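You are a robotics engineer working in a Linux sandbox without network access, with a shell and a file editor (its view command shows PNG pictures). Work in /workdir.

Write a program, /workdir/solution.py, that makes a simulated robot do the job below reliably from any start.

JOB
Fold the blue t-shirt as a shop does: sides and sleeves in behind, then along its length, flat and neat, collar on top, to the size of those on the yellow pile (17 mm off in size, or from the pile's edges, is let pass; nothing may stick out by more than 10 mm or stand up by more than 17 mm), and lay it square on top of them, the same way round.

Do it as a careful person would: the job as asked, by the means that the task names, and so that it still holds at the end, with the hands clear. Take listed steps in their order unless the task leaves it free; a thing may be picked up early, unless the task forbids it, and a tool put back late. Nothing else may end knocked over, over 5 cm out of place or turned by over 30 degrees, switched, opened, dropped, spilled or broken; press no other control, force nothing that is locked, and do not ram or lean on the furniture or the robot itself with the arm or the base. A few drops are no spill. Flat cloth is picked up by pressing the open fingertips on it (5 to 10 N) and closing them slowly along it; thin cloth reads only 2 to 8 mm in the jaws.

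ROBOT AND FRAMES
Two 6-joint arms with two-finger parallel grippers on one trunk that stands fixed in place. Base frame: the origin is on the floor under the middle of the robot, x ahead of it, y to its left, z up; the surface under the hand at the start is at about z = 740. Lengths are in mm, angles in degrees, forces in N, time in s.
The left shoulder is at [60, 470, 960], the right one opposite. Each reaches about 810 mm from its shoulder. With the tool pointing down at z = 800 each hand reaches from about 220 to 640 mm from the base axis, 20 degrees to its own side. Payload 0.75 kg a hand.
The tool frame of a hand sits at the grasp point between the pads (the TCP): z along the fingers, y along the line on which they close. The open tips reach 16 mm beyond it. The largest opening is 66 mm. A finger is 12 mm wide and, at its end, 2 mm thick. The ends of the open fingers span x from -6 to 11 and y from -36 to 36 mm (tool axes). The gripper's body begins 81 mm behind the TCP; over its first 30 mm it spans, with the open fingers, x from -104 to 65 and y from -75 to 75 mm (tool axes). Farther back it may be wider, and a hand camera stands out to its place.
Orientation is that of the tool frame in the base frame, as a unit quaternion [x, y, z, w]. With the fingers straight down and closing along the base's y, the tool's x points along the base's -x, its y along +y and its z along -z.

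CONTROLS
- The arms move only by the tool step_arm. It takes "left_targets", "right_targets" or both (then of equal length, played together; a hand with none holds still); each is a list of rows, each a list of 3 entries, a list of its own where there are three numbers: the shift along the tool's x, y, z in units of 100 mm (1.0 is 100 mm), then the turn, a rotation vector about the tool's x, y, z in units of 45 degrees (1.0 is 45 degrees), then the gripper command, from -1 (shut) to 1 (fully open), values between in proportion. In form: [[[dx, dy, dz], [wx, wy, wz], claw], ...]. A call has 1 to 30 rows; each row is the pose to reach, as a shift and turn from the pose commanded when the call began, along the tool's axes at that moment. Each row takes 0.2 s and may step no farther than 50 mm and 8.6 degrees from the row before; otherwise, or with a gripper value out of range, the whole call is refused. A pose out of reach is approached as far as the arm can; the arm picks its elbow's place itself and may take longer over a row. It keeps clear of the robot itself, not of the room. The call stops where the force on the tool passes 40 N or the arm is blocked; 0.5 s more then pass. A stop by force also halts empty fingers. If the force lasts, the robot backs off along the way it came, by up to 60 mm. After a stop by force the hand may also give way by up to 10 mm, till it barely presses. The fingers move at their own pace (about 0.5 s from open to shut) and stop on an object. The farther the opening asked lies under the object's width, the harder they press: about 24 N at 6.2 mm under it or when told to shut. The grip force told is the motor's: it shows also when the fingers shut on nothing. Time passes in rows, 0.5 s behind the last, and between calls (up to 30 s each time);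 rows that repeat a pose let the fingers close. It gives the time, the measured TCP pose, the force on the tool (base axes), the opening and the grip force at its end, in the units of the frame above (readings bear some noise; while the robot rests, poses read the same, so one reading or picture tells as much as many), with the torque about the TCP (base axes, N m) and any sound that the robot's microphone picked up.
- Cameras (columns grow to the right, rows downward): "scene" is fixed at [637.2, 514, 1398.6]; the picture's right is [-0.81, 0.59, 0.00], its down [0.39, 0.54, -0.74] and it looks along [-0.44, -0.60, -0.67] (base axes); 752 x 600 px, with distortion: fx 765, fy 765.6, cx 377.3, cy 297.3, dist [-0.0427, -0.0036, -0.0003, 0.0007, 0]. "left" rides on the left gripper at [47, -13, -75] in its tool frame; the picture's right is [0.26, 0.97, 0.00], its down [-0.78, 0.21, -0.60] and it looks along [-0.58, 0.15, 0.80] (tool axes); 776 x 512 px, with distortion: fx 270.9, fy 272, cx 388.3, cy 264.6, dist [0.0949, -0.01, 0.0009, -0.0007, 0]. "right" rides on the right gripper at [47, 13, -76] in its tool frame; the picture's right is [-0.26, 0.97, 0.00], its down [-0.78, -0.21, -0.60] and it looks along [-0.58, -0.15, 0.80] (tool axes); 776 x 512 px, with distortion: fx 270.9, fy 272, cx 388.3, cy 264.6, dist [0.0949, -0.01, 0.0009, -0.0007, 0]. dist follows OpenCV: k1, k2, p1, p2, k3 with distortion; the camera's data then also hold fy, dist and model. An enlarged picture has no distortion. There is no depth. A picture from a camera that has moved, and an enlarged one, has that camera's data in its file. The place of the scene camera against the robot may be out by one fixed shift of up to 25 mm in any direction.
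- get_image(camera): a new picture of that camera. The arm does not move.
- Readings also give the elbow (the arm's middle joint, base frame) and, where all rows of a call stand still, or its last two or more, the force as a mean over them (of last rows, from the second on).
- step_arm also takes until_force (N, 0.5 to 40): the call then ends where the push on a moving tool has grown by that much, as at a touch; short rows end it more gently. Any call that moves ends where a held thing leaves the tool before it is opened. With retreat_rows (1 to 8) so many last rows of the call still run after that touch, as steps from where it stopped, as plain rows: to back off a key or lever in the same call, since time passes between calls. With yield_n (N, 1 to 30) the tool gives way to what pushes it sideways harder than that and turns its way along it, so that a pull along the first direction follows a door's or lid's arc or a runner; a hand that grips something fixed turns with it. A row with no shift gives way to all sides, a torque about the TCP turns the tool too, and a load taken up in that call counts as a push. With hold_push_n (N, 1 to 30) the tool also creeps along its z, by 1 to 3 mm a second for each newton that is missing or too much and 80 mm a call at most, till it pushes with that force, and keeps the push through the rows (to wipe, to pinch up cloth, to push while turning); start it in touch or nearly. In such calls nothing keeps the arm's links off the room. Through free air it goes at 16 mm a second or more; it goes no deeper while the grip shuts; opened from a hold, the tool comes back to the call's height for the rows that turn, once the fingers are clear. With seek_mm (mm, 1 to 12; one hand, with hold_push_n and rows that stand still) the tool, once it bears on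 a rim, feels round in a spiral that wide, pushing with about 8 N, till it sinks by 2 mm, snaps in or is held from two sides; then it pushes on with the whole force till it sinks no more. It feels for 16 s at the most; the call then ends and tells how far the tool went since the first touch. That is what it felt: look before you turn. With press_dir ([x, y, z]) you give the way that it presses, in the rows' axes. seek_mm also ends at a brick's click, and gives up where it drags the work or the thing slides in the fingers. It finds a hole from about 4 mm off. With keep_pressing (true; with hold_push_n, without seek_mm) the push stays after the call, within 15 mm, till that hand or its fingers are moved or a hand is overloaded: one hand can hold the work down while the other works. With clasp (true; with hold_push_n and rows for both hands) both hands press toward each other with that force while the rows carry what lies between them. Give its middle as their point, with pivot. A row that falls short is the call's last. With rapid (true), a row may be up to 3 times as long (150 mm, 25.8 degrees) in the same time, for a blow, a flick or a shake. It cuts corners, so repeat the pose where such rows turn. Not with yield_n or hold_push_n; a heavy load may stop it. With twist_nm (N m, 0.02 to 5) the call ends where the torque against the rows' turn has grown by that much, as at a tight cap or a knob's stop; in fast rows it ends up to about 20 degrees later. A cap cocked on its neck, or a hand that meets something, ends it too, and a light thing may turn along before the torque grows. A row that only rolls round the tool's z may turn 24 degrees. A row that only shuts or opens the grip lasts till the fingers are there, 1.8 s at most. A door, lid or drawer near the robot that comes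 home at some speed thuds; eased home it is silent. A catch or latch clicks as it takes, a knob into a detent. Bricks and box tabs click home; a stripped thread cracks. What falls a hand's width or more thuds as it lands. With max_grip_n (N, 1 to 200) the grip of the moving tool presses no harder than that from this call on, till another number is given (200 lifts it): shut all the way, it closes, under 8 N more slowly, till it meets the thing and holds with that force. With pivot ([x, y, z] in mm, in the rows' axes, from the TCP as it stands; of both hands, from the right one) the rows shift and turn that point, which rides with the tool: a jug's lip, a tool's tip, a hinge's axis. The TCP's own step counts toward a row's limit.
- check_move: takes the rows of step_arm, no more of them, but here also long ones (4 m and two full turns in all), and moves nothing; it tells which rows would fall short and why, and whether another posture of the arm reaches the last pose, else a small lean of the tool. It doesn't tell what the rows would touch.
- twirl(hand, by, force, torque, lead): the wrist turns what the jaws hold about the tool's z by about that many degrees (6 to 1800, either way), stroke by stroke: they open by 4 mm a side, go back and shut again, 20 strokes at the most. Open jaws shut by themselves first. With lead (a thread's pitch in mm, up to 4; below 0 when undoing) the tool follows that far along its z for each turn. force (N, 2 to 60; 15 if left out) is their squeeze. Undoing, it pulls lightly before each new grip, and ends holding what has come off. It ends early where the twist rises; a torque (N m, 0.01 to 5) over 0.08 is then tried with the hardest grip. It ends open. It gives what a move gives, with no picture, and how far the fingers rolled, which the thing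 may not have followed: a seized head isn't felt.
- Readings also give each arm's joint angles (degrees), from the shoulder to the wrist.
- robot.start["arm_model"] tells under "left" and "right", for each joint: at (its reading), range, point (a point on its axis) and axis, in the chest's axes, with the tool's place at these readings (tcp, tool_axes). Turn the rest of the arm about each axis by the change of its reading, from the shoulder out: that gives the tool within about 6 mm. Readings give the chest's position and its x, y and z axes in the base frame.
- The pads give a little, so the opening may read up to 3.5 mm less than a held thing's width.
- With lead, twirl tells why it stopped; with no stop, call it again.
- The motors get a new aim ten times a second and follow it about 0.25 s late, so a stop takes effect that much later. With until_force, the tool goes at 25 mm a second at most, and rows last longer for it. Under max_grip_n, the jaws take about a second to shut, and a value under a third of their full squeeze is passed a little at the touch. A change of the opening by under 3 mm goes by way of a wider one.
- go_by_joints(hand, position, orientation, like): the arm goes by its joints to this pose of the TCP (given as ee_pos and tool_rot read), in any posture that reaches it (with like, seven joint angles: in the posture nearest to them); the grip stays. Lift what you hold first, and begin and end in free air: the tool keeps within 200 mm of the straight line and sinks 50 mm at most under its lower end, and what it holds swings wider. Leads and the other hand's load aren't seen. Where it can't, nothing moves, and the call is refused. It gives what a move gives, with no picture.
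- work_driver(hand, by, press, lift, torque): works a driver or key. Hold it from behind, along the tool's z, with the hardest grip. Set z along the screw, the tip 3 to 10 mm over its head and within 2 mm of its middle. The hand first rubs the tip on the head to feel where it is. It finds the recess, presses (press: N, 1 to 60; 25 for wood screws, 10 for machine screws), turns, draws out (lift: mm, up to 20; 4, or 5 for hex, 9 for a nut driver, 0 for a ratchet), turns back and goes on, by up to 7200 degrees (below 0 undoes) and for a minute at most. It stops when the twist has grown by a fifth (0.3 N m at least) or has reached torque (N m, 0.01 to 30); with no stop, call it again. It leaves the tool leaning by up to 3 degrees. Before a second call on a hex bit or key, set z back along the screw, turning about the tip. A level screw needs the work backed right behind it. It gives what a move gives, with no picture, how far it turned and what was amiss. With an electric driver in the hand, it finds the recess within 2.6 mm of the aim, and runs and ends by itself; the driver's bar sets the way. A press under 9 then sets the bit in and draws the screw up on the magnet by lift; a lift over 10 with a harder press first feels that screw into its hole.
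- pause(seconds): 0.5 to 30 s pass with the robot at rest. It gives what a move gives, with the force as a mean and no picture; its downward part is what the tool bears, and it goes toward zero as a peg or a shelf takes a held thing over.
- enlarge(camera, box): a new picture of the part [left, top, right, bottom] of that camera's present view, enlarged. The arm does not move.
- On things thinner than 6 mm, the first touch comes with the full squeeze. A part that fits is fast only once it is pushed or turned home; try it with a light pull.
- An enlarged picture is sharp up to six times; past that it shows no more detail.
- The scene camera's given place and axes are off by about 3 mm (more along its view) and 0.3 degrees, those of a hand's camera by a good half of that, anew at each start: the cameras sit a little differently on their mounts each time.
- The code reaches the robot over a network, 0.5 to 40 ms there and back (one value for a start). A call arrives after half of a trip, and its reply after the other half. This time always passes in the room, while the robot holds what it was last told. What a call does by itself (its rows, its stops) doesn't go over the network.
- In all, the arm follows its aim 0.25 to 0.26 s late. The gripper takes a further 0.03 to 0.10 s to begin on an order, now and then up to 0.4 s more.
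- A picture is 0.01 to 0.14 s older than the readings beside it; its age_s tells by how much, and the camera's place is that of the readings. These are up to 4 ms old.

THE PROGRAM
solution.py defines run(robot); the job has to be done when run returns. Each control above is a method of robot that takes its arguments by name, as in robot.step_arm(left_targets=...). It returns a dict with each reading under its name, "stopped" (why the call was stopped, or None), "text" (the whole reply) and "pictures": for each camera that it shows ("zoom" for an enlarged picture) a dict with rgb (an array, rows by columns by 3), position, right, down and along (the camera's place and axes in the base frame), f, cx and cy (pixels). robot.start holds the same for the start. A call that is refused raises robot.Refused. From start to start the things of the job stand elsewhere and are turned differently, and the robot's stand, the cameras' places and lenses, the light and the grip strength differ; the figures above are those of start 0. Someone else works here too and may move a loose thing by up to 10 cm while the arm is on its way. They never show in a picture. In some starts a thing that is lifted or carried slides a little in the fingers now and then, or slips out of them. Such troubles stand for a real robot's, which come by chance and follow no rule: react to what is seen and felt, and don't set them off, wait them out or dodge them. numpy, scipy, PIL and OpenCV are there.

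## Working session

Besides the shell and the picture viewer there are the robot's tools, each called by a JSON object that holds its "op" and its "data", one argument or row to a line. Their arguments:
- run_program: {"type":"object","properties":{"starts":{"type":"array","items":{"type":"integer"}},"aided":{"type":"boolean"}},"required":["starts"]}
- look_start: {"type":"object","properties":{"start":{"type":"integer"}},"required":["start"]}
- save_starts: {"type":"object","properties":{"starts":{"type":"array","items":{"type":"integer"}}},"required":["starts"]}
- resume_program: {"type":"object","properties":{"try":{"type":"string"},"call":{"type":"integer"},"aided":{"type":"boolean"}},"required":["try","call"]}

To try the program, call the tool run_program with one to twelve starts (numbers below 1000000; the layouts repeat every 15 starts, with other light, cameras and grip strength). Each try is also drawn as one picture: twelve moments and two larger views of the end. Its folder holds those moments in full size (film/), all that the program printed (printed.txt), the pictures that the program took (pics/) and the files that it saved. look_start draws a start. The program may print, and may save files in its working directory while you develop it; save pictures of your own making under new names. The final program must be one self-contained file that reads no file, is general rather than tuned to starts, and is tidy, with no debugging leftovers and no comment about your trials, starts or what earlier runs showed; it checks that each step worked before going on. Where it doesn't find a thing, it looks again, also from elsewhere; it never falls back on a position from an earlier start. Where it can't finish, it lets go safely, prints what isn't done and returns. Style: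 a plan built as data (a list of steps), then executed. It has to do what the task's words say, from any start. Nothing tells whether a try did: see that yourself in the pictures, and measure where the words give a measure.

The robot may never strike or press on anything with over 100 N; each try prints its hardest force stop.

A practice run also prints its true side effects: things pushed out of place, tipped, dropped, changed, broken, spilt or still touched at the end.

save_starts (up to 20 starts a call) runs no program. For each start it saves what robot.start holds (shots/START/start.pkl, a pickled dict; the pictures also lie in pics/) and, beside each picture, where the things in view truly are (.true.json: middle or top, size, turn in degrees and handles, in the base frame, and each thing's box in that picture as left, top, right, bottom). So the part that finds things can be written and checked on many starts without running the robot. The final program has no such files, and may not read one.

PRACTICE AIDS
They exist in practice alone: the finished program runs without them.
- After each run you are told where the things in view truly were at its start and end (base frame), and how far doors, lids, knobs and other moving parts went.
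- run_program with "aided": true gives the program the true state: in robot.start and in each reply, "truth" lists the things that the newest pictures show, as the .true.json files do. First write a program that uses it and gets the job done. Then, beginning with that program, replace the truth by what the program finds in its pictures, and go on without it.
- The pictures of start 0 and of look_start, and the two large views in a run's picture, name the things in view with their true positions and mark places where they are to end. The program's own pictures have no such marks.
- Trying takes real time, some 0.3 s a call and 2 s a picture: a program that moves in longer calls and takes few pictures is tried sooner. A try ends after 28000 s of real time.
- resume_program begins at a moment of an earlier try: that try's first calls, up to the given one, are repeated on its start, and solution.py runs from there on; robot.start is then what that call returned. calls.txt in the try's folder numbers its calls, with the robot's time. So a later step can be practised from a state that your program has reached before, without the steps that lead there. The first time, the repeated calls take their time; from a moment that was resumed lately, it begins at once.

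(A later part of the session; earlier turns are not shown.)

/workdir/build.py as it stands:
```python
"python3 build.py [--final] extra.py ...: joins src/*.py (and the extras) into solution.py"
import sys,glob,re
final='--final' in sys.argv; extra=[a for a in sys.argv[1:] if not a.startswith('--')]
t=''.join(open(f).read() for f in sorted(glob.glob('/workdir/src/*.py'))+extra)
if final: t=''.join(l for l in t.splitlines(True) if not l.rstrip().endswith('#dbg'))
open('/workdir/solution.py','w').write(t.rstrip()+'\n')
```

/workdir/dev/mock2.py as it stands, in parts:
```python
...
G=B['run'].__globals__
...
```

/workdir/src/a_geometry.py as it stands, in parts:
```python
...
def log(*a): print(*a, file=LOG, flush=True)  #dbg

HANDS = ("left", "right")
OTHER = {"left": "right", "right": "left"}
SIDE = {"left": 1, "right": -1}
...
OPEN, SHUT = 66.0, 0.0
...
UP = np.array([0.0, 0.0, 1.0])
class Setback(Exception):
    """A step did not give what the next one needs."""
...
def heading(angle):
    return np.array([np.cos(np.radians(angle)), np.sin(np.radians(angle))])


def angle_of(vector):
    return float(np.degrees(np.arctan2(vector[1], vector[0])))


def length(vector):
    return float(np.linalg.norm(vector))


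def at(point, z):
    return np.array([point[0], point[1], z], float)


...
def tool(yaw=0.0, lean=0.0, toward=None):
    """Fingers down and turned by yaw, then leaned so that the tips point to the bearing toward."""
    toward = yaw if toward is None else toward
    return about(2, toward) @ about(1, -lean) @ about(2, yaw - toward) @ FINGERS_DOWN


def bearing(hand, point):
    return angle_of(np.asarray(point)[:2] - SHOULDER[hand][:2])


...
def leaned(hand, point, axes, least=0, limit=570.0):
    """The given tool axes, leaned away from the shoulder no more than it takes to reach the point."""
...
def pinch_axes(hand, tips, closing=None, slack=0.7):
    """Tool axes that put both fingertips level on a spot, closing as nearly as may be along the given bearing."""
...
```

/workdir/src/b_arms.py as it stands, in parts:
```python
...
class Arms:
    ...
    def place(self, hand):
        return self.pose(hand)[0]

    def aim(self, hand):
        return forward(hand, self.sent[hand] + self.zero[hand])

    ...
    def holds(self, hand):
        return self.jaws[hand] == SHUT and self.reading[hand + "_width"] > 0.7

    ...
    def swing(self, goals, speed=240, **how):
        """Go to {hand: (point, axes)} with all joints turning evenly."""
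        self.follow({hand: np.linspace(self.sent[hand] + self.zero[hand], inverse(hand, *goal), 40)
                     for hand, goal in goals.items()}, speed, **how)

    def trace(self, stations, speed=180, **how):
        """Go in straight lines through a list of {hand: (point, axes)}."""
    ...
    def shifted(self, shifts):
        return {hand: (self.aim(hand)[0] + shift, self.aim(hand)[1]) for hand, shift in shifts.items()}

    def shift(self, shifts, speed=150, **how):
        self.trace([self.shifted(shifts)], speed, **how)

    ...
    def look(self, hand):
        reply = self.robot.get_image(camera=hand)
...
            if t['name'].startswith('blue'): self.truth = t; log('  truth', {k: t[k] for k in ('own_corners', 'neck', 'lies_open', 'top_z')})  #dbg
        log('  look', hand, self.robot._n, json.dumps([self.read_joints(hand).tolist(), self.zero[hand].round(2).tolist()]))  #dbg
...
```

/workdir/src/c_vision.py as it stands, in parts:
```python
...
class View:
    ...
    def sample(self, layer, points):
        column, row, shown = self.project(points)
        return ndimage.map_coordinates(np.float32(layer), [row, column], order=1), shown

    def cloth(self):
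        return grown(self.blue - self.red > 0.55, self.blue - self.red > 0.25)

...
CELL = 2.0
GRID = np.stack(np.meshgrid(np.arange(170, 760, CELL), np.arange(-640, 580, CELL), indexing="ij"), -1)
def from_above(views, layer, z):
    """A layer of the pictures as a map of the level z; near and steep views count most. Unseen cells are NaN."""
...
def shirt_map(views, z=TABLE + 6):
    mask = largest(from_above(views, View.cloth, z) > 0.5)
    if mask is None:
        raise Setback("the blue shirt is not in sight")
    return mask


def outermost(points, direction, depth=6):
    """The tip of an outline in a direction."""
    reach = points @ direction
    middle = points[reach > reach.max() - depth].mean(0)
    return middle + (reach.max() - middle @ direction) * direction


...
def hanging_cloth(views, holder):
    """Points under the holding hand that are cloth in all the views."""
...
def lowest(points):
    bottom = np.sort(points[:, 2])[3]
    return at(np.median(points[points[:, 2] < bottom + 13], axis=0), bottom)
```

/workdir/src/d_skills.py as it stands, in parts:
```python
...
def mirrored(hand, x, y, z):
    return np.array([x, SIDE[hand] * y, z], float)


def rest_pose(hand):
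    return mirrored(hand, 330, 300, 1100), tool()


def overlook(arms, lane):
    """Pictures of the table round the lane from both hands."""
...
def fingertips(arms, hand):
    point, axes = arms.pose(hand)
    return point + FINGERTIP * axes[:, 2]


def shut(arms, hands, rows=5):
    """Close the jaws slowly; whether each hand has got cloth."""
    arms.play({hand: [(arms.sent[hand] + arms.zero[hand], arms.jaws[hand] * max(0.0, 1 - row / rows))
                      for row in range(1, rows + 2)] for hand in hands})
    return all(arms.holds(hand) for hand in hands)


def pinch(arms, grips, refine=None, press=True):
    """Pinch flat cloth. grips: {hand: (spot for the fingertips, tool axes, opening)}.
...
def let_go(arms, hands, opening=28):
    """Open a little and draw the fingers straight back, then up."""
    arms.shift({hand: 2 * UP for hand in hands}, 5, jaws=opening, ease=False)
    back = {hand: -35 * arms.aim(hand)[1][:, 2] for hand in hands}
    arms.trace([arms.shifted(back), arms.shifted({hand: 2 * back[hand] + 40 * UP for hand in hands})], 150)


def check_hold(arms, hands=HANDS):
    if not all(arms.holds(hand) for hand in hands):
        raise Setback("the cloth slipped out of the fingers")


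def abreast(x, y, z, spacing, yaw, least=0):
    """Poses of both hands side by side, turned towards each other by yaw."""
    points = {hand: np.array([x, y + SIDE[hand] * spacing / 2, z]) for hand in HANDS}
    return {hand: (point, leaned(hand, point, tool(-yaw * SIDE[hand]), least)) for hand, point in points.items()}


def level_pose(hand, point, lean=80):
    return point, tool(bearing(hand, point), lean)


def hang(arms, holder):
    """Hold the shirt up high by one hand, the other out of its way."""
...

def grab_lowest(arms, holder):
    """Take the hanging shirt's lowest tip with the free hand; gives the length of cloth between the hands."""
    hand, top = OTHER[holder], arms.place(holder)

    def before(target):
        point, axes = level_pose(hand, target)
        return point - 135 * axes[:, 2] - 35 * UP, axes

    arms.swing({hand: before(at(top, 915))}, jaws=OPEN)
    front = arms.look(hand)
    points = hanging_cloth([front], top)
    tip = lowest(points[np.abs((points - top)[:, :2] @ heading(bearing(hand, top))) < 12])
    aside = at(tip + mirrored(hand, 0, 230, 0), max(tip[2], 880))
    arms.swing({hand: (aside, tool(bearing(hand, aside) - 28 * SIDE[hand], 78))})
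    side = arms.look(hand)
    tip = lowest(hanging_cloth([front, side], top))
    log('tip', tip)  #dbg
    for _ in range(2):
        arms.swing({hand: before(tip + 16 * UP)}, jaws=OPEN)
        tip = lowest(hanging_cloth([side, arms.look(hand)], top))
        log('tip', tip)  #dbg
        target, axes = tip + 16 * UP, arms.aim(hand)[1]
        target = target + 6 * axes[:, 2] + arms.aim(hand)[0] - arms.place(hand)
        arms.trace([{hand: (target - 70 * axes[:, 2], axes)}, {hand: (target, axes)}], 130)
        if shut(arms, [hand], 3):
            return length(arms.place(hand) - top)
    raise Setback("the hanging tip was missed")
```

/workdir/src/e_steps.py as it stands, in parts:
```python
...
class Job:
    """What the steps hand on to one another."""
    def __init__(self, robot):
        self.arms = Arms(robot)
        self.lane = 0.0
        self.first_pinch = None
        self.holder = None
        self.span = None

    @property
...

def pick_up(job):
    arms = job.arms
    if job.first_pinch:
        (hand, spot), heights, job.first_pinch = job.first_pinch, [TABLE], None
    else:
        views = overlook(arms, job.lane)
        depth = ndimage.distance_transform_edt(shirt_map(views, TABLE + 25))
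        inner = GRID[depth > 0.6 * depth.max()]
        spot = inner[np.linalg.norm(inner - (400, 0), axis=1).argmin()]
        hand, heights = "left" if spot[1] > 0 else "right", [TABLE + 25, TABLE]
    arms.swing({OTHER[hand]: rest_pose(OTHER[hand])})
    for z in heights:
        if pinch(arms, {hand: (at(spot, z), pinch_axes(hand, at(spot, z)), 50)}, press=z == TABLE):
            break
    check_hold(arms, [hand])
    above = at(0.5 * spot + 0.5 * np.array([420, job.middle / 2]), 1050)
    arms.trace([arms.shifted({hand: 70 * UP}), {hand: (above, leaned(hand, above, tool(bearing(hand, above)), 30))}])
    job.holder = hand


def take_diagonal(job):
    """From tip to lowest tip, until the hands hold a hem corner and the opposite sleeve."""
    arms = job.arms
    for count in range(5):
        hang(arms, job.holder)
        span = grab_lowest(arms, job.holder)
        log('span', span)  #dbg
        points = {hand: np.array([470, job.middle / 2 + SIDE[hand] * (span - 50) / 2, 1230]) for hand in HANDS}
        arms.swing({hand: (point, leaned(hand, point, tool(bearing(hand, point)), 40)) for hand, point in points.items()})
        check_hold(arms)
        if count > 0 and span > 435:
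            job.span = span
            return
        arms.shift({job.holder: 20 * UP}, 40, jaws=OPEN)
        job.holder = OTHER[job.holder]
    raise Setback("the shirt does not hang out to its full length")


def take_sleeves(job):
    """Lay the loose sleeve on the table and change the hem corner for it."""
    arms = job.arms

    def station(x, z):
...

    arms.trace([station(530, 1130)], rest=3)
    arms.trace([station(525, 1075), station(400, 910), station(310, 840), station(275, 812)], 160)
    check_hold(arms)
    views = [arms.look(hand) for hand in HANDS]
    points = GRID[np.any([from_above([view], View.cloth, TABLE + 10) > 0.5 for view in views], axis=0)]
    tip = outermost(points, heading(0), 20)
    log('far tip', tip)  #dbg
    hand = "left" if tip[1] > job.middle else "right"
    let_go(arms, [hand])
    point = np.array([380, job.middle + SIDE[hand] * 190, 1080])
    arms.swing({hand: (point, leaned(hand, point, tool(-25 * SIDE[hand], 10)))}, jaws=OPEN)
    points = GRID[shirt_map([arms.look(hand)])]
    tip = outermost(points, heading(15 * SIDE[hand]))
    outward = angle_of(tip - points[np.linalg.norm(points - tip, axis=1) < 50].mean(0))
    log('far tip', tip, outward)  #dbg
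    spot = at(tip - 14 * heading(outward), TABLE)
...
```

View /workdir/view/a.png

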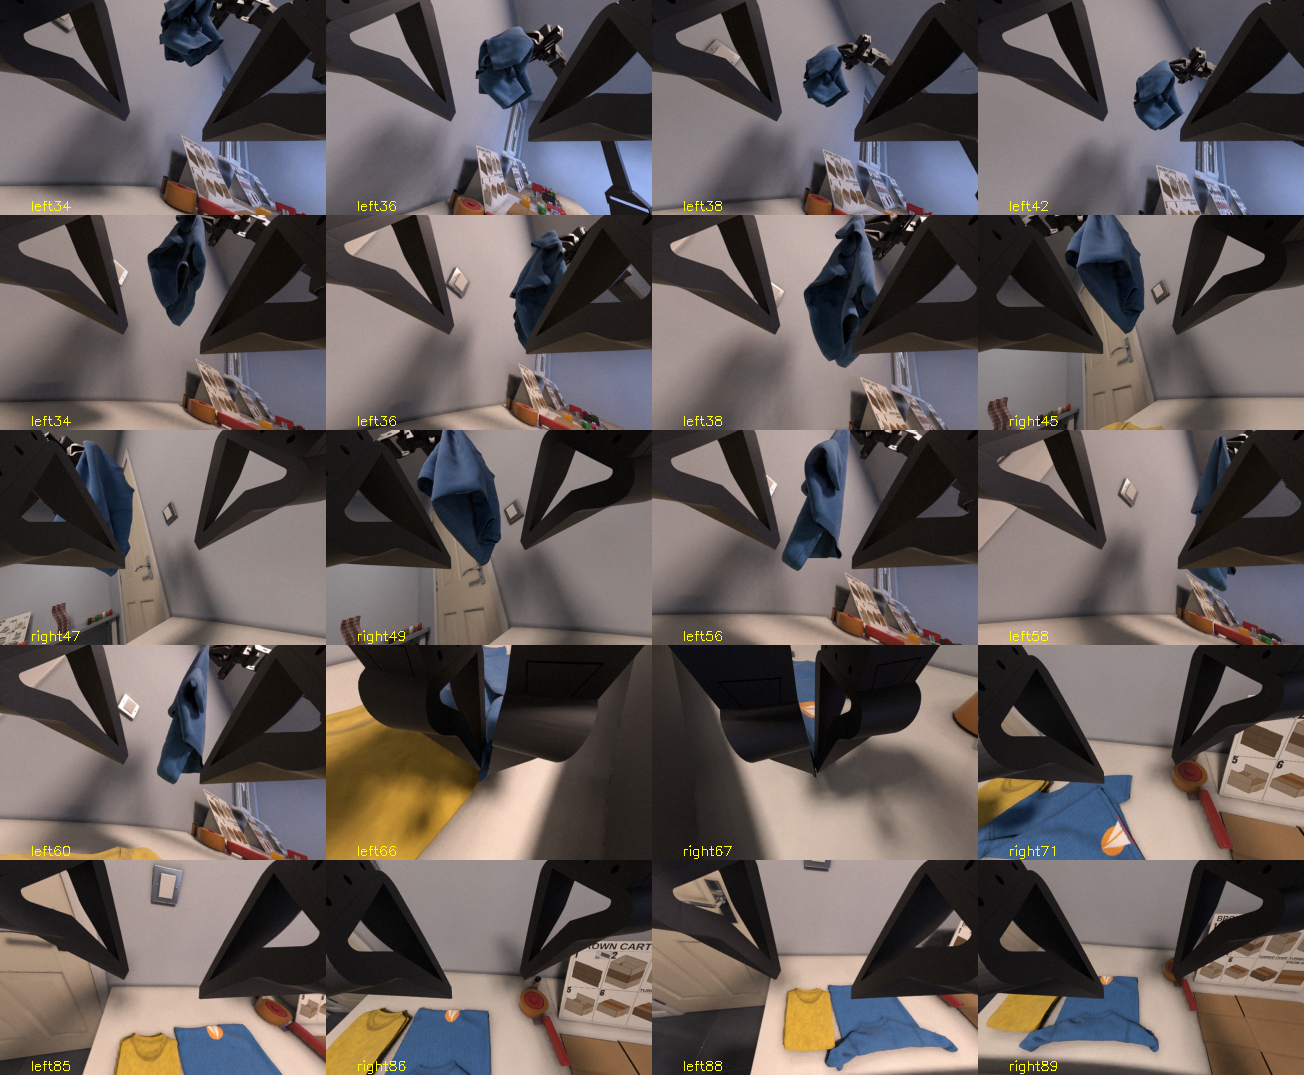

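```bash
cd /workdir; python3 - <<'E'
s=open('src/d_skills.py').read()
a=s.index("def grab_lowest")
s=s[:a]+'''def grab_lowest(arms, holder):
    """Take the hanging shirt's lowest tip with the free hand; gives the length of cloth between the hands."""
    hand = OTHER[holder]

    def before(target):
        point, axes = level_pose(hand, target)
        return point - 140 * axes[:, 2] - 10 * UP, axes

    arms.swing({hand: before(at(arms.place(holder), 925))}, jaws=OPEN)
    for _ in range(3):
        top, front = arms.place(holder), arms.look(hand)
        points = hanging_cloth([front], top)
        tip = lowest(points[np.abs((points - top)[:, :2] @ heading(bearing(hand, top))) < 12])
        if tip[2] < 955 or top[2] < 1180:
            break
        arms.swing({holder: level_pose(holder, at(top, max(1170, top[2] + 915 - tip[2])))}, 150, rest=2)
    aside = at(tip + mirrored(hand, 10, 240, 0), max(tip[2], 850) + 65)
    arms.swing({hand: (aside, tool(bearing(hand, aside) - 38 * SIDE[hand], 78))})
    side = arms.look(hand)
    tip = lowest(hanging_cloth([front, side], top))
    log('tip', tip)  #dbg
    if tip[2] < 845:
        raise Setback("the tip hangs too low to be taken")
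    arms.swing({hand: before(tip + 16 * UP)}, jaws=OPEN)
    tip = lowest(hanging_cloth([side, arms.look(hand)], top))
    log('tip', tip)  #dbg
    axes = arms.aim(hand)[1]
    target = tip + 16 * UP + 6 * axes[:, 2] + arms.aim(hand)[0] - arms.place(hand)
    arms.trace([{hand: (target - 70 * axes[:, 2], axes)}, {hand: (target, axes)}], 130)
    if shut(arms, [hand], 3):
        return length(arms.place(hand) - top)
    arms.shift({hand: -110 * axes[:, 2]}, jaws=OPEN)
    return None


def closer_tip(outward, inside, radius=36):
    """A refine for pinch: the spot so far inside the tip of the cloth that points outward."""
    def refine(hand, view, spot):
        direction = heading(outward[hand])
        span = np.arange(-radius, radius + 1.0)
        offsets = np.stack(np.meshgrid(span, span), -1).reshape(-1, 2)
        points = spot + inside * direction + offsets[np.linalg.norm(offsets, axis=1) < radius]
        value, _ = view.sample(view.cloth(), np.column_stack([points, np.full(len(points), TABLE + 5)]))
        if (value > 0.5).sum() < 40:
            return spot
        log('closer', hand, outermost(points[value > 0.5], direction) - inside * direction - spot)  #dbg
        return outermost(points[value > 0.5], direction) - inside * direction
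    return refine

'''
open('src/d_skills.py','w').write(s)

s=open('src/e_steps.py').read()
a=s.index("def take_diagonal")
s=s[:a]+'''def take_diagonal(job):
    """From tip to lowest tip, until the hands hold a hem corner and the opposite sleeve."""
    arms = job.arms
    for _ in range(7):
        hang(arms, job.holder)
        span = grab_lowest(arms, job.holder)
        log('span', span)  #dbg
        if span is None:
            continue
        points = {hand: np.array([470, job.middle / 2 + SIDE[hand] * max(span - 50, 240) / 2, 1230]) for hand in HANDS}
        arms.swing({hand: (point, leaned(hand, point, tool(bearing(hand, point)), 40)) for hand, point in points.items()})
        check_hold(arms)
        if job.held_by_tip and span > 440:
            job.span = span
            return
        arms.shift({job.holder: 20 * UP}, 40, jaws=OPEN)
        job.holder, job.held_by_tip, job.hem_hand = OTHER[job.holder], True, None
    raise Setback("the shirt does not hang out to its full length")


def take_sleeves(job):
    """Lay the loose sleeve on the table and change the hem corner for it: it lies on that corner's side."""
    arms = job.arms

    def station(x, z):
        return abreast(x, job.middle, z, job.span - 10, 50 if x > 450 else 70, 15 if x > 450 else 0)

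    arms.trace([station(520, 1140)], rest=3)
    arms.trace([station(515, 1080), station(400, 920), station(325, 860), station(285, 835)], 160)
    check_hold(arms)
    hand = job.hem_hand or job.holder
    let_go(arms, [hand])
    point = np.array([400, job.middle + SIDE[hand] * 200, 1150])
    arms.swing({hand: (point, leaned(hand, point, tool(-25 * SIDE[hand], 12)))}, jaws=OPEN)
    view = arms.look(hand)
    points = GRID[shirt_map([view])]
    points = points[SIDE[hand] * (points[:, 1] - job.middle) > -170]
    tip = outermost(points, heading(0), 12)
    log('far tip', hand, tip - (0, job.middle))  #dbg
    if SIDE[hand] * (tip[1] - job.middle) < 0:
        job.holder = job.hem_hand = OTHER[hand]
        lift(job, job.holder)
        return take_diagonal
    tip = outermost(points, heading(15 * SIDE[hand]))
    outward = angle_of(tip - points[np.linalg.norm(points - tip, axis=1) < 50].mean(0))
    spot = at(tip - 14 * heading(outward), TABLE)
    pinch(arms, {hand: (spot, pinch_axes(hand, spot, outward, 1.5), 44)})
    check_hold(arms)
    arms.shift({hand: 80 * UP for hand in HANDS})


def lay_by_sleeves(job):
    """Spread the hem out, away from the robot."""
    arms = job.arms

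    def station(x, z):
        return abreast(x, job.middle, z, 400, 50 if x > 450 else 70, 15 if x > 450 else 0)

    arms.trace([station(430, 1100), station(515, 1170)], rest=4)
    arms.trace([station(510, 1100), station(380, 935), station(315, 870), station(280, 825)], 160)
    check_hold(arms)
    let_go(arms, HANDS)


def take_hem(job):
    """Pinch both hem corners, provided that the front lies down; else begin again with the hands changed over."""
    arms = job.arms
    views = overlook(arms, job.middle)
    mask = shirt_map(views)
    points = GRID[mask]
    points = points[points[:, 0] > points[:, 0].max() - 130]
    corners = {hand: outermost(points, heading(40 * SIDE[hand])) for hand in HANDS}
    across, middle = corners["left"] - corners["right"], (corners["left"] + corners["right"]) / 2
    ahead = angle_of(across) - 90
    log('hem', corners, length(across), ahead, 'print', print_area(views, mask))  #dbg
    if not 270 < length(across) < 350 or abs(ahead) > 30:
        raise Setback("the hem does not lie spread out")
    if print_area(views, mask) > 250:
        hand = "left" if middle[1] > 0 else "right"
        job.first_pinch = hand, middle - 70 * heading(ahead) - 100 * heading(ahead + 90 * SIDE[hand])
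        return pick_up
    outward = {hand: ahead + 45 * SIDE[hand] for hand in HANDS}
    spots = {hand: at(corners[hand] - 6 * heading(outward[hand]), TABLE) for hand in HANDS}
    pinch(arms, {hand: (spots[hand], pinch_axes(hand, spots[hand], outward[hand]), 34) for hand in HANDS},
          closer_tip(outward, 6))
    check_hold(arms)
    job.span = length(fingertips(arms, "left") - fingertips(arms, "right"))
    arms.shift({hand: 70 * UP for hand in HANDS})


def lay_by_hem(job):
    """Lay the shirt front up with its collar away; a pleat across it keeps both ends within reach."""
    arms = job.arms

    def station(x, z):
        return abreast(x, job.middle, z, job.span + 6, 55 if x > 500 else 75)

    arms.trace([station(440, 1000), station(450, 1230)])
    arms.trace([station(590, 1230)], 120, rest=4)
    arms.trace([station(x, z) for x, z in ((580, 1195), (520, 1130), (385, 975), (375, 935), (405, 890), (365, 842),
                                           (285, 772))], 140)
    check_hold(arms)
    let_go(arms, HANDS)
    overlook(arms, job.middle)

'''
s=s.replace('''        self.span = None
''','''        self.held_by_tip = False
        self.hem_hand = None
        self.span = None
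''')
a=s.index("    above = at(0.5"); b=s.index("def take_diagonal")
s=s[:a]+'''    lift(job, hand)
    job.holder, job.held_by_tip, job.hem_hand = hand, False, None


'''+s[b:]
s=s.replace('''def pick_up(job):''','''def lift(job, hand):
    """Raise one hand with its cloth towards the middle of the lane."""
    arms = job.arms
    above = at((arms.place(hand)[:2] + (440, job.middle / 2)) / 2, 1080)
    arms.trace([arms.shifted({hand: 70 * UP}), {hand: (above, leaned(hand, above, tool(bearing(hand, above)), 30))}])


def pick_up(job):''')
open('src/e_steps.py','w').write(s)

s=open('src/c_vision.py').read()
s=s.replace('''def outermost(''','''def print_area(views, mask):
    """Square millimetres of the boat print that show on the shirt."""
    printed = from_above(views, lambda view: view.red - view.blue > 0.7, TABLE + 6) > 0.5
    near = ndimage.binary_erosion(ndimage.binary_closing(mask, iterations=16), iterations=2)
    return (printed & near).sum() * CELL ** 2


def outermost(''')
open('src/c_vision.py','w').write(s)
E
cat > src/f_plan.py <<'E'

# ---------------------------------------------------------------- plan

PLAN = [
    ("find the joints' errors and the free part of the table", calibrate),
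    ("pick the shirt up", pick_up),
    ("hold it by a hem corner and the opposite sleeve", take_diagonal),
    ("hold it by both sleeves", take_sleeves),
    ("spread the hem out", lay_by_sleeves),
    ("hold it by both hem corners", take_hem),
    ("lay it flat, front up", lay_by_hem),
]
MOST_STEPS = 70


def recover(job):
    """After a setback: the step to go on with."""
    arms = job.arms
    holding = [hand for hand in HANDS if arms.holds(hand)]
    free = [hand for hand in HANDS if hand not in holding[:1]]
    let_go(arms, free, OPEN)
    arms.swing({hand: rest_pose(hand) for hand in free})
    if not holding:
        return pick_up
    job.holder, job.held_by_tip, job.hem_hand = holding[0], False, None
    lift(job, job.holder)
    return take_diagonal


def run(robot):
    job = Job(robot)
    actions = [action for _, action in PLAN]
    index = 0
    if 'RESUME' in globals(): index = RESUME(job, actions)  #dbg
    for _ in range(MOST_STEPS):
        name, action = PLAN[index]
        log('=====', action.__name__, 'call', robot._n, 't', job.arms.reading.get('time'))  #dbg
        pickle.dump(({k: v for k, v in vars(job).items() if k != 'arms'}, {k: getattr(job.arms, k) for k in ('zero', 'sent', 'jaws', 'reading')}, action.__name__), open('state_%d.pkl' % robot._n, 'wb'))  #dbg
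        if action.__name__ in globals().get('STOP_AT', ()): return  #dbg
        try:
            again = action(job)
        except Setback as setback:
            print(f"{name}: {setback}")
            log('SETBACK', setback)  #dbg
            job.setbacks = getattr(job, 'setbacks', 0) + 1  #dbg
            if job.setbacks > globals().get('SETBACKS', 0): return  #dbg
            again = recover(job)
        index = actions.index(again) if again else index + 1
        if index == len(PLAN):
            log('===== end call', robot._n)  #dbg
            return
E
cat > dev/stubs.py <<'E'
G['print_area']=lambda *a:0
G['shirt_map']=lambda *a:(np.abs(GRID[...,0]-380)<130)&(np.abs(GRID[...,1]-max(lane,-170))<150)
G['MOST_STEPS']=9
_o=G.setdefault('_outermost',G['outermost'])
G['outermost']=lambda p,d,depth=6:_o(p,d,depth)+((0,-100*(-1)**m._n) if depth==12 else 0)
E
echo "SETBACKS=2" > dev/x3.py; python3 build.py dev/x3.py; python3 dev/mock2.py; grep "=====\|SETB" /tmp/log.txt
```

```text
mock ok 20 125.5
mock ok -100 125.39999999999999
mock ok -220 125.8
===== calibrate call 0 t 0.0
===== pick_up call 17 t 12.3
===== take_diagonal call 30 t 28.4
===== take_sleeves call 51 t 60.69999999999999
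===== lay_by_sleeves call 65 t 81.6
===== take_hem call 69 t 92.39999999999999
===== lay_by_hem call 85 t 107.00000000000001
===== end call 96
===== calibrate call 0 t 0.0
===== pick_up call 17 t 12.3
===== take_diagonal call 30 t 28.999999999999996
===== take_sleeves call 51 t 61.29999999999999
===== lay_by_sleeves call 64 t 81.69999999999999
===== take_hem call 68 t 92.29999999999998
===== lay_by_hem call 84 t 106.9
===== end call 95
===== calibrate call 0 t 0.0
===== pick_up call 17 t 12.3
===== take_diagonal call 30 t 29.2
===== take_sleeves call 51 t 61.69999999999999
===== lay_by_sleeves call 64 t 82.3
===== take_hem call 68 t 92.89999999999999
===== lay_by_hem call 84 t 107.30000000000001
===== end call 95
```

```bash
cd /workdir; ls; wc -l src/*.py; cat src/a_geometry.py src/b_arms.py
```

```text
build.py
dev
pics
runs
shots
solution.py
src
start0
view
  142 src/a_geometry.py
  135 src/b_arms.py
  181 src/c_vision.py
  137 src/d_skills.py
  167 src/e_steps.py
   51 src/f_plan.py
  813 total
"""Fold the blue t-shirt and lay it on the yellow pile. Lengths in mm, angles in degrees."""
import itertools

import cv2
import numpy as np
from scipy import ndimage
from scipy.spatial.transform import Rotation, Slerp
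import json, pickle, time  #dbg
LOG = open('log.txt', 'w')  #dbg
np.set_printoptions(precision=1, suppress=True, linewidth=200)  #dbg
def log(*a): print(*a, file=LOG, flush=True)  #dbg

HANDS = ("left", "right")
OTHER = {"left": "right", "right": "left"}
SIDE = {"left": 1, "right": -1}
SHOULDER = {hand: np.array([60.0, 470.0 * SIDE[hand], 960.0]) for hand in HANDS}
UPPER_ARM, FOREARM, HAND_LENGTH, ELBOW_KINK = 305.9, 300.0, 199.7, 11.3
FINGERS_DOWN = np.diag([-1.0, 1.0, -1.0])
OPEN, SHUT = 66.0, 0.0
GRIPPER_BODY = np.array(list(itertools.product((-104, 65), (-75, 75), (-81, -111))), float)
FINGERTIP = 16.0
TABLE, STAND_FACE, STAND_TOP = 740.0, 175.0, 930.0
UP = np.array([0.0, 0.0, 1.0])


class Setback(Exception):
    """A step did not give what the next one needs."""


# ---------------------------------------------------------------- geometry

def wrap(angle, period=360):
    return (angle + period / 2) % period - period / 2


def heading(angle):
    return np.array([np.cos(np.radians(angle)), np.sin(np.radians(angle))])


def angle_of(vector):
    return float(np.degrees(np.arctan2(vector[1], vector[0])))


def length(vector):
    return float(np.linalg.norm(vector))


def at(point, z):
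    return np.array([point[0], point[1], z], float)


def about(axis, angle):
    """Rotation about the x (0), y (1) or z (2) axis."""
    c, s = heading(angle)
    i, j = (axis + 1) % 3, (axis + 2) % 3
    matrix = np.eye(3)
    matrix[i, i], matrix[i, j], matrix[j, i], matrix[j, j] = c, -s, s, c
    return matrix


def turn_between(first, second):
    return float(np.degrees(np.arccos(np.clip((np.trace(first.T @ second) - 1) / 2, -1, 1))))


def tool(yaw=0.0, lean=0.0, toward=None):
    """Fingers down and turned by yaw, then leaned so that the tips point to the bearing toward."""
    toward = yaw if toward is None else toward
    return about(2, toward) @ about(1, -lean) @ about(2, yaw - toward) @ FINGERS_DOWN


def bearing(hand, point):
    return angle_of(np.asarray(point)[:2] - SHOULDER[hand][:2])


def links(q):
    """The frames of an arm's six links."""
    angles = (q[0], q[1] + ELBOW_KINK - 90, q[2] - ELBOW_KINK, q[3], q[4], q[5])
    return list(itertools.accumulate(map(about, (2, 1, 1, 0, 1, 0), angles), np.matmul))


def joint_axes(q):
    return np.array([frame[:, axis] for frame, axis in zip(links(q), (2, 1, 1, 0, 1, 0))])


def forward(hand, q):
    _, upper, fore, _, _, last = links(q)
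    point = SHOULDER[hand] + UPPER_ARM * upper[:, 0] + FOREARM * fore[:, 0] + HAND_LENGTH * last[:, 0]
    return point, np.column_stack([-last[:, 2], last[:, 1], last[:, 0]])


def stretch(hand, point, axes):
    """Distance from the shoulder to the wrist."""
    return length(point - HAND_LENGTH * axes[:, 2] - SHOULDER[hand])


def inverse(hand, point, axes, roll=0.0):
    """Joint angles for a tool pose, with the forearm's roll nearest to the given one."""
    wrist = point - HAND_LENGTH * axes[:, 2] - SHOULDER[hand]
    d = min(length(wrist), UPPER_ARM + FOREARM - 1)
    rise = angle_of((length(wrist[:2]), wrist[2]))
    rise += np.degrees(np.arccos((UPPER_ARM ** 2 + d ** 2 - FOREARM ** 2) / (2 * UPPER_ARM * d)))
    bend = np.degrees(np.arccos((d ** 2 - UPPER_ARM ** 2 - FOREARM ** 2) / (2 * UPPER_ARM * FOREARM)))
    fore = about(2, angle_of(wrist)) @ about(1, bend - rise)
    m = fore.T @ np.column_stack([axes[:, 2], axes[:, 1], -axes[:, 0]])
    q4, q5 = angle_of((-m[2, 0], m[1, 0])), angle_of((m[0, 0], length(m[1:, 0])))
    if abs(wrap(q4 - roll)) > 90:
        q4, q5 = wrap(q4 + 180), -q5
    rest = (about(0, q4) @ about(1, q5)).T @ m
    return np.array([angle_of(wrist), 90 - ELBOW_KINK - rise, bend + ELBOW_KINK, q4, q5, angle_of(rest[1:, 1])])


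def reaches(hand, point, axes, limit=570.0):
    body = point + GRIPPER_BODY @ axes.T
    if not 170 < stretch(hand, point, axes) < limit or np.any((body[:, 0] < STAND_FACE) & (body[:, 2] < STAND_TOP)):
        return False
    q = inverse(hand, point, axes)
    return -98 < q[1] < 64 and abs(q[3]) < 80 and -98 < q[4] < 119 and abs(q[5]) < 165


def leaned(hand, point, axes, least=0, limit=570.0):
    """The given tool axes, leaned away from the shoulder no more than it takes to reach the point."""
    for lean, inward in itertools.product(range(least, 100, 3), (0, 20, 40, 60)):
        frame = about(2, bearing(hand, point) - SIDE[hand] * inward)
        tilted = frame @ about(1, -lean) @ frame.T @ axes
        if reaches(hand, point, tilted, limit + max(0, lean - 40) * 0.6):
            return tilted
    raise Setback(f"the {hand} hand does not reach {np.round(point)}")


def pinch_axes(hand, tips, closing=None, slack=0.7):
    """Tool axes that put both fingertips level on a spot, closing as nearly as may be along the given bearing."""
    natural = bearing(hand, tips)
    wanted = natural if closing is None else natural + wrap(closing - 90 - natural, 180)
    choices = sorted(itertools.product(range(-90, 91, 5), range(0, 57, 4)), key=lambda c: abs(c[0]) + slack * c[1])
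    for limit in (560, 585):
        for swivel, lean in choices:
            axes = tool(wanted + swivel, lean)
            point = tips - FINGERTIP * axes[:, 2]
            if reaches(hand, point - 8 * UP, axes, limit) and reaches(hand, point + 70 * UP, axes, limit + 10):
                return axes
    raise Setback(f"the {hand} hand cannot pinch at {np.round(tips)}")


# ---------------------------------------------------------------- motion

class Arms:
    """Both arms, moved in true poses: the joints' zero errors are taken out of aims and readings."""

    ROW_TIME, ROW_SHIFT, ROW_TURN = 0.2, 47.0, 8.1

    def __init__(self, robot):
        self.robot = robot
        self.reading = robot.start
        self.zero = {hand: np.zeros(6) for hand in HANDS}
        self.sent = {hand: self.read_joints(hand) for hand in HANDS}
        self.jaws = {hand: OPEN for hand in HANDS}
        self.truth = None; self.t0 = time.time()  #dbg

    def read_joints(self, hand):
        mirror = -SIDE[hand]
        return np.delete(self.reading[hand + "_joint angles"], 2) * [mirror, 1, 1, mirror, 1, mirror]

    def read_pose(self, hand):
        axes = Rotation.from_quat(self.reading[hand + "_tool_rot"]).as_matrix()
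        return np.array(self.reading[hand + "_ee_pos"], float), axes

    def pose(self, hand):
        return forward(hand, self.read_joints(hand) + self.zero[hand])

    def place(self, hand):
        return self.pose(hand)[0]

    def aim(self, hand):
        return forward(hand, self.sent[hand] + self.zero[hand])

    def lift_force(self, hand):
        return self.reading[hand + "_ft_force"][2]

    def holds(self, hand):
        return self.jaws[hand] == SHUT and self.reading[hand + "_width"] > 0.7

    def take_aim(self, hand):
        """Make the robot's commanded pose a known one: the place where the hand stands."""
        point, axes = self.read_pose(hand)
        self.sent[hand] = inverse(hand, point, axes, self.read_joints(hand)[3])
        try:
            self.reading = self.robot.go_by_joints(
                hand=hand, position=point.tolist(), orientation=Rotation.from_matrix(axes).as_quat().tolist(),
                like=list(self.reading[hand + "_joint angles"]))
        except self.robot.Refused:
            pass
            log('take_aim refused', hand)  #dbg

    def play(self, tracks):
        """Send rows of (true joint angles, opening) for one hand or both."""
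        for first in range(0, len(next(iter(tracks.values()))), 30):
            chunk = {hand: track[first:first + 30] for hand, track in tracks.items()}
            targets = {}
            for hand, track in chunk.items():
                origin, frame = forward(hand, self.sent[hand])
                targets[hand + "_targets"] = rows = []
                for q, jaws in track:
                    point, axes = forward(hand, q - self.zero[hand])
                    turn = Rotation.from_matrix(frame.T @ axes).as_rotvec(degrees=True)
                    rows.append([(frame.T @ (point - origin) / 100).tolist(), (turn / 45).tolist(),
                                 float(np.clip(2 * jaws / OPEN - 1, -1, 1))])
            self.reading = self.robot.step_arm(**targets)
            for hand, track in chunk.items():
                self.sent[hand], self.jaws[hand] = track[-1][0] - self.zero[hand], track[-1][1]
                log('  t=%.1f r=%.0f #%d' % (self.reading['time'], time.time() - self.t0, self.robot._n), hand[0], self.aim(hand)[0].round(), 'err', self.place(hand) - self.aim(hand)[0], 'rot %.0f' % turn_between(self.pose(hand)[1], self.aim(hand)[1]), 'w', self.reading[hand + '_width'], 'F', self.reading[hand + '_ft_force'], 'q', track[-1][0].round())  #dbg
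            if self.reading["stopped"] or "out of reach" in self.reading["text"]:
                log('STOP', self.reading['text'])  #dbg
                for hand in chunk:
                    self.take_aim(hand)
                raise Setback("a move was cut short")

    def follow(self, paths, speed, jaws=None, rest=0, ease=True):
        """Run along finely sampled joint paths together, at about the given speed."""
        costs = []
        for hand, path in paths.items():
            poses = [forward(hand, q - self.zero[hand]) for q in path]
            costs.append([max(length(b[0] - a[0]) / min(self.ROW_SHIFT, speed * self.ROW_TIME),
                              turn_between(a[1], b[1]) / self.ROW_TURN, np.abs(v - u).max() / 16, 1e-4)
                          for a, b, u, v in zip(poses, poses[1:], path, path[1:])])
        along = np.r_[0, np.cumsum(np.max(costs, axis=0))]
        ramp = 3.0 if ease and along[-1] > 2 else 1.0
        for count in itertools.count(1):
            pace = np.minimum(1, np.minimum(np.arange(1, count + 1), np.arange(count, 0, -1)) / ramp)
            if pace.sum() >= along[-1]:
                break
        marks = np.cumsum(pace) / pace.sum()
        tracks = {}
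        for hand, path in paths.items():
            start = self.jaws[hand]
            end = start if jaws is None else jaws[hand] if isinstance(jaws, dict) else jaws
            track = [(np.array([np.interp(mark * along[-1], along, joint) for joint in np.transpose(path)]),
                      start + (end - start) * mark) for mark in marks]
            tracks[hand] = track[:-1] + [(track[-1][0], end)] * (1 + rest)
        self.play(tracks)

    def swing(self, goals, speed=240, **how):
        """Go to {hand: (point, axes)} with all joints turning evenly."""
        self.follow({hand: np.linspace(self.sent[hand] + self.zero[hand], inverse(hand, *goal), 40)
                     for hand, goal in goals.items()}, speed, **how)

    def trace(self, stations, speed=180, **how):
        """Go in straight lines through a list of {hand: (point, axes)}."""
        paths = {}
        for hand in stations[0]:
            paths[hand] = path = [self.sent[hand] + self.zero[hand]]
            poses = [self.aim(hand)] + [station[hand] for station in stations]
            for (p0, a0), (p1, a1) in zip(poses, poses[1:]):
                turn = Slerp([0, 1], Rotation.from_matrix([a0, a1]))
                for part in np.linspace(0, 1, 13)[1:]:
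                    path.append(inverse(hand, p0 + (p1 - p0) * part, turn(part).as_matrix(), path[-1][3]))
        self.follow(paths, speed, **how)

    def shifted(self, shifts):
        return {hand: (self.aim(hand)[0] + shift, self.aim(hand)[1]) for hand, shift in shifts.items()}

    def shift(self, shifts, speed=150, **how):
        self.trace([self.shifted(shifts)], speed, **how)

    def settle(self, points, rounds=1):
        """Make up for the joints' friction and sag."""
        for _ in range(rounds):
            misses = {hand: point - self.place(hand) for hand, point in points.items()}
            if max(map(length, misses.values())) > 3:
                self.shift(misses)

    def look(self, hand):
        reply = self.robot.get_image(camera=hand)
        for t in reply.get('truth') or []:  #dbg
            if t['name'].startswith('blue'): self.truth = t; log('  truth', {k: t[k] for k in ('own_corners', 'neck', 'lies_open', 'top_z')})  #dbg
        log('  look', hand, self.robot._n, json.dumps([self.read_joints(hand).tolist(), self.zero[hand].round(2).tolist()]))  #dbg
        return View(hand, reply["pictures"][hand], self.read_joints(hand), self.zero[hand])
```

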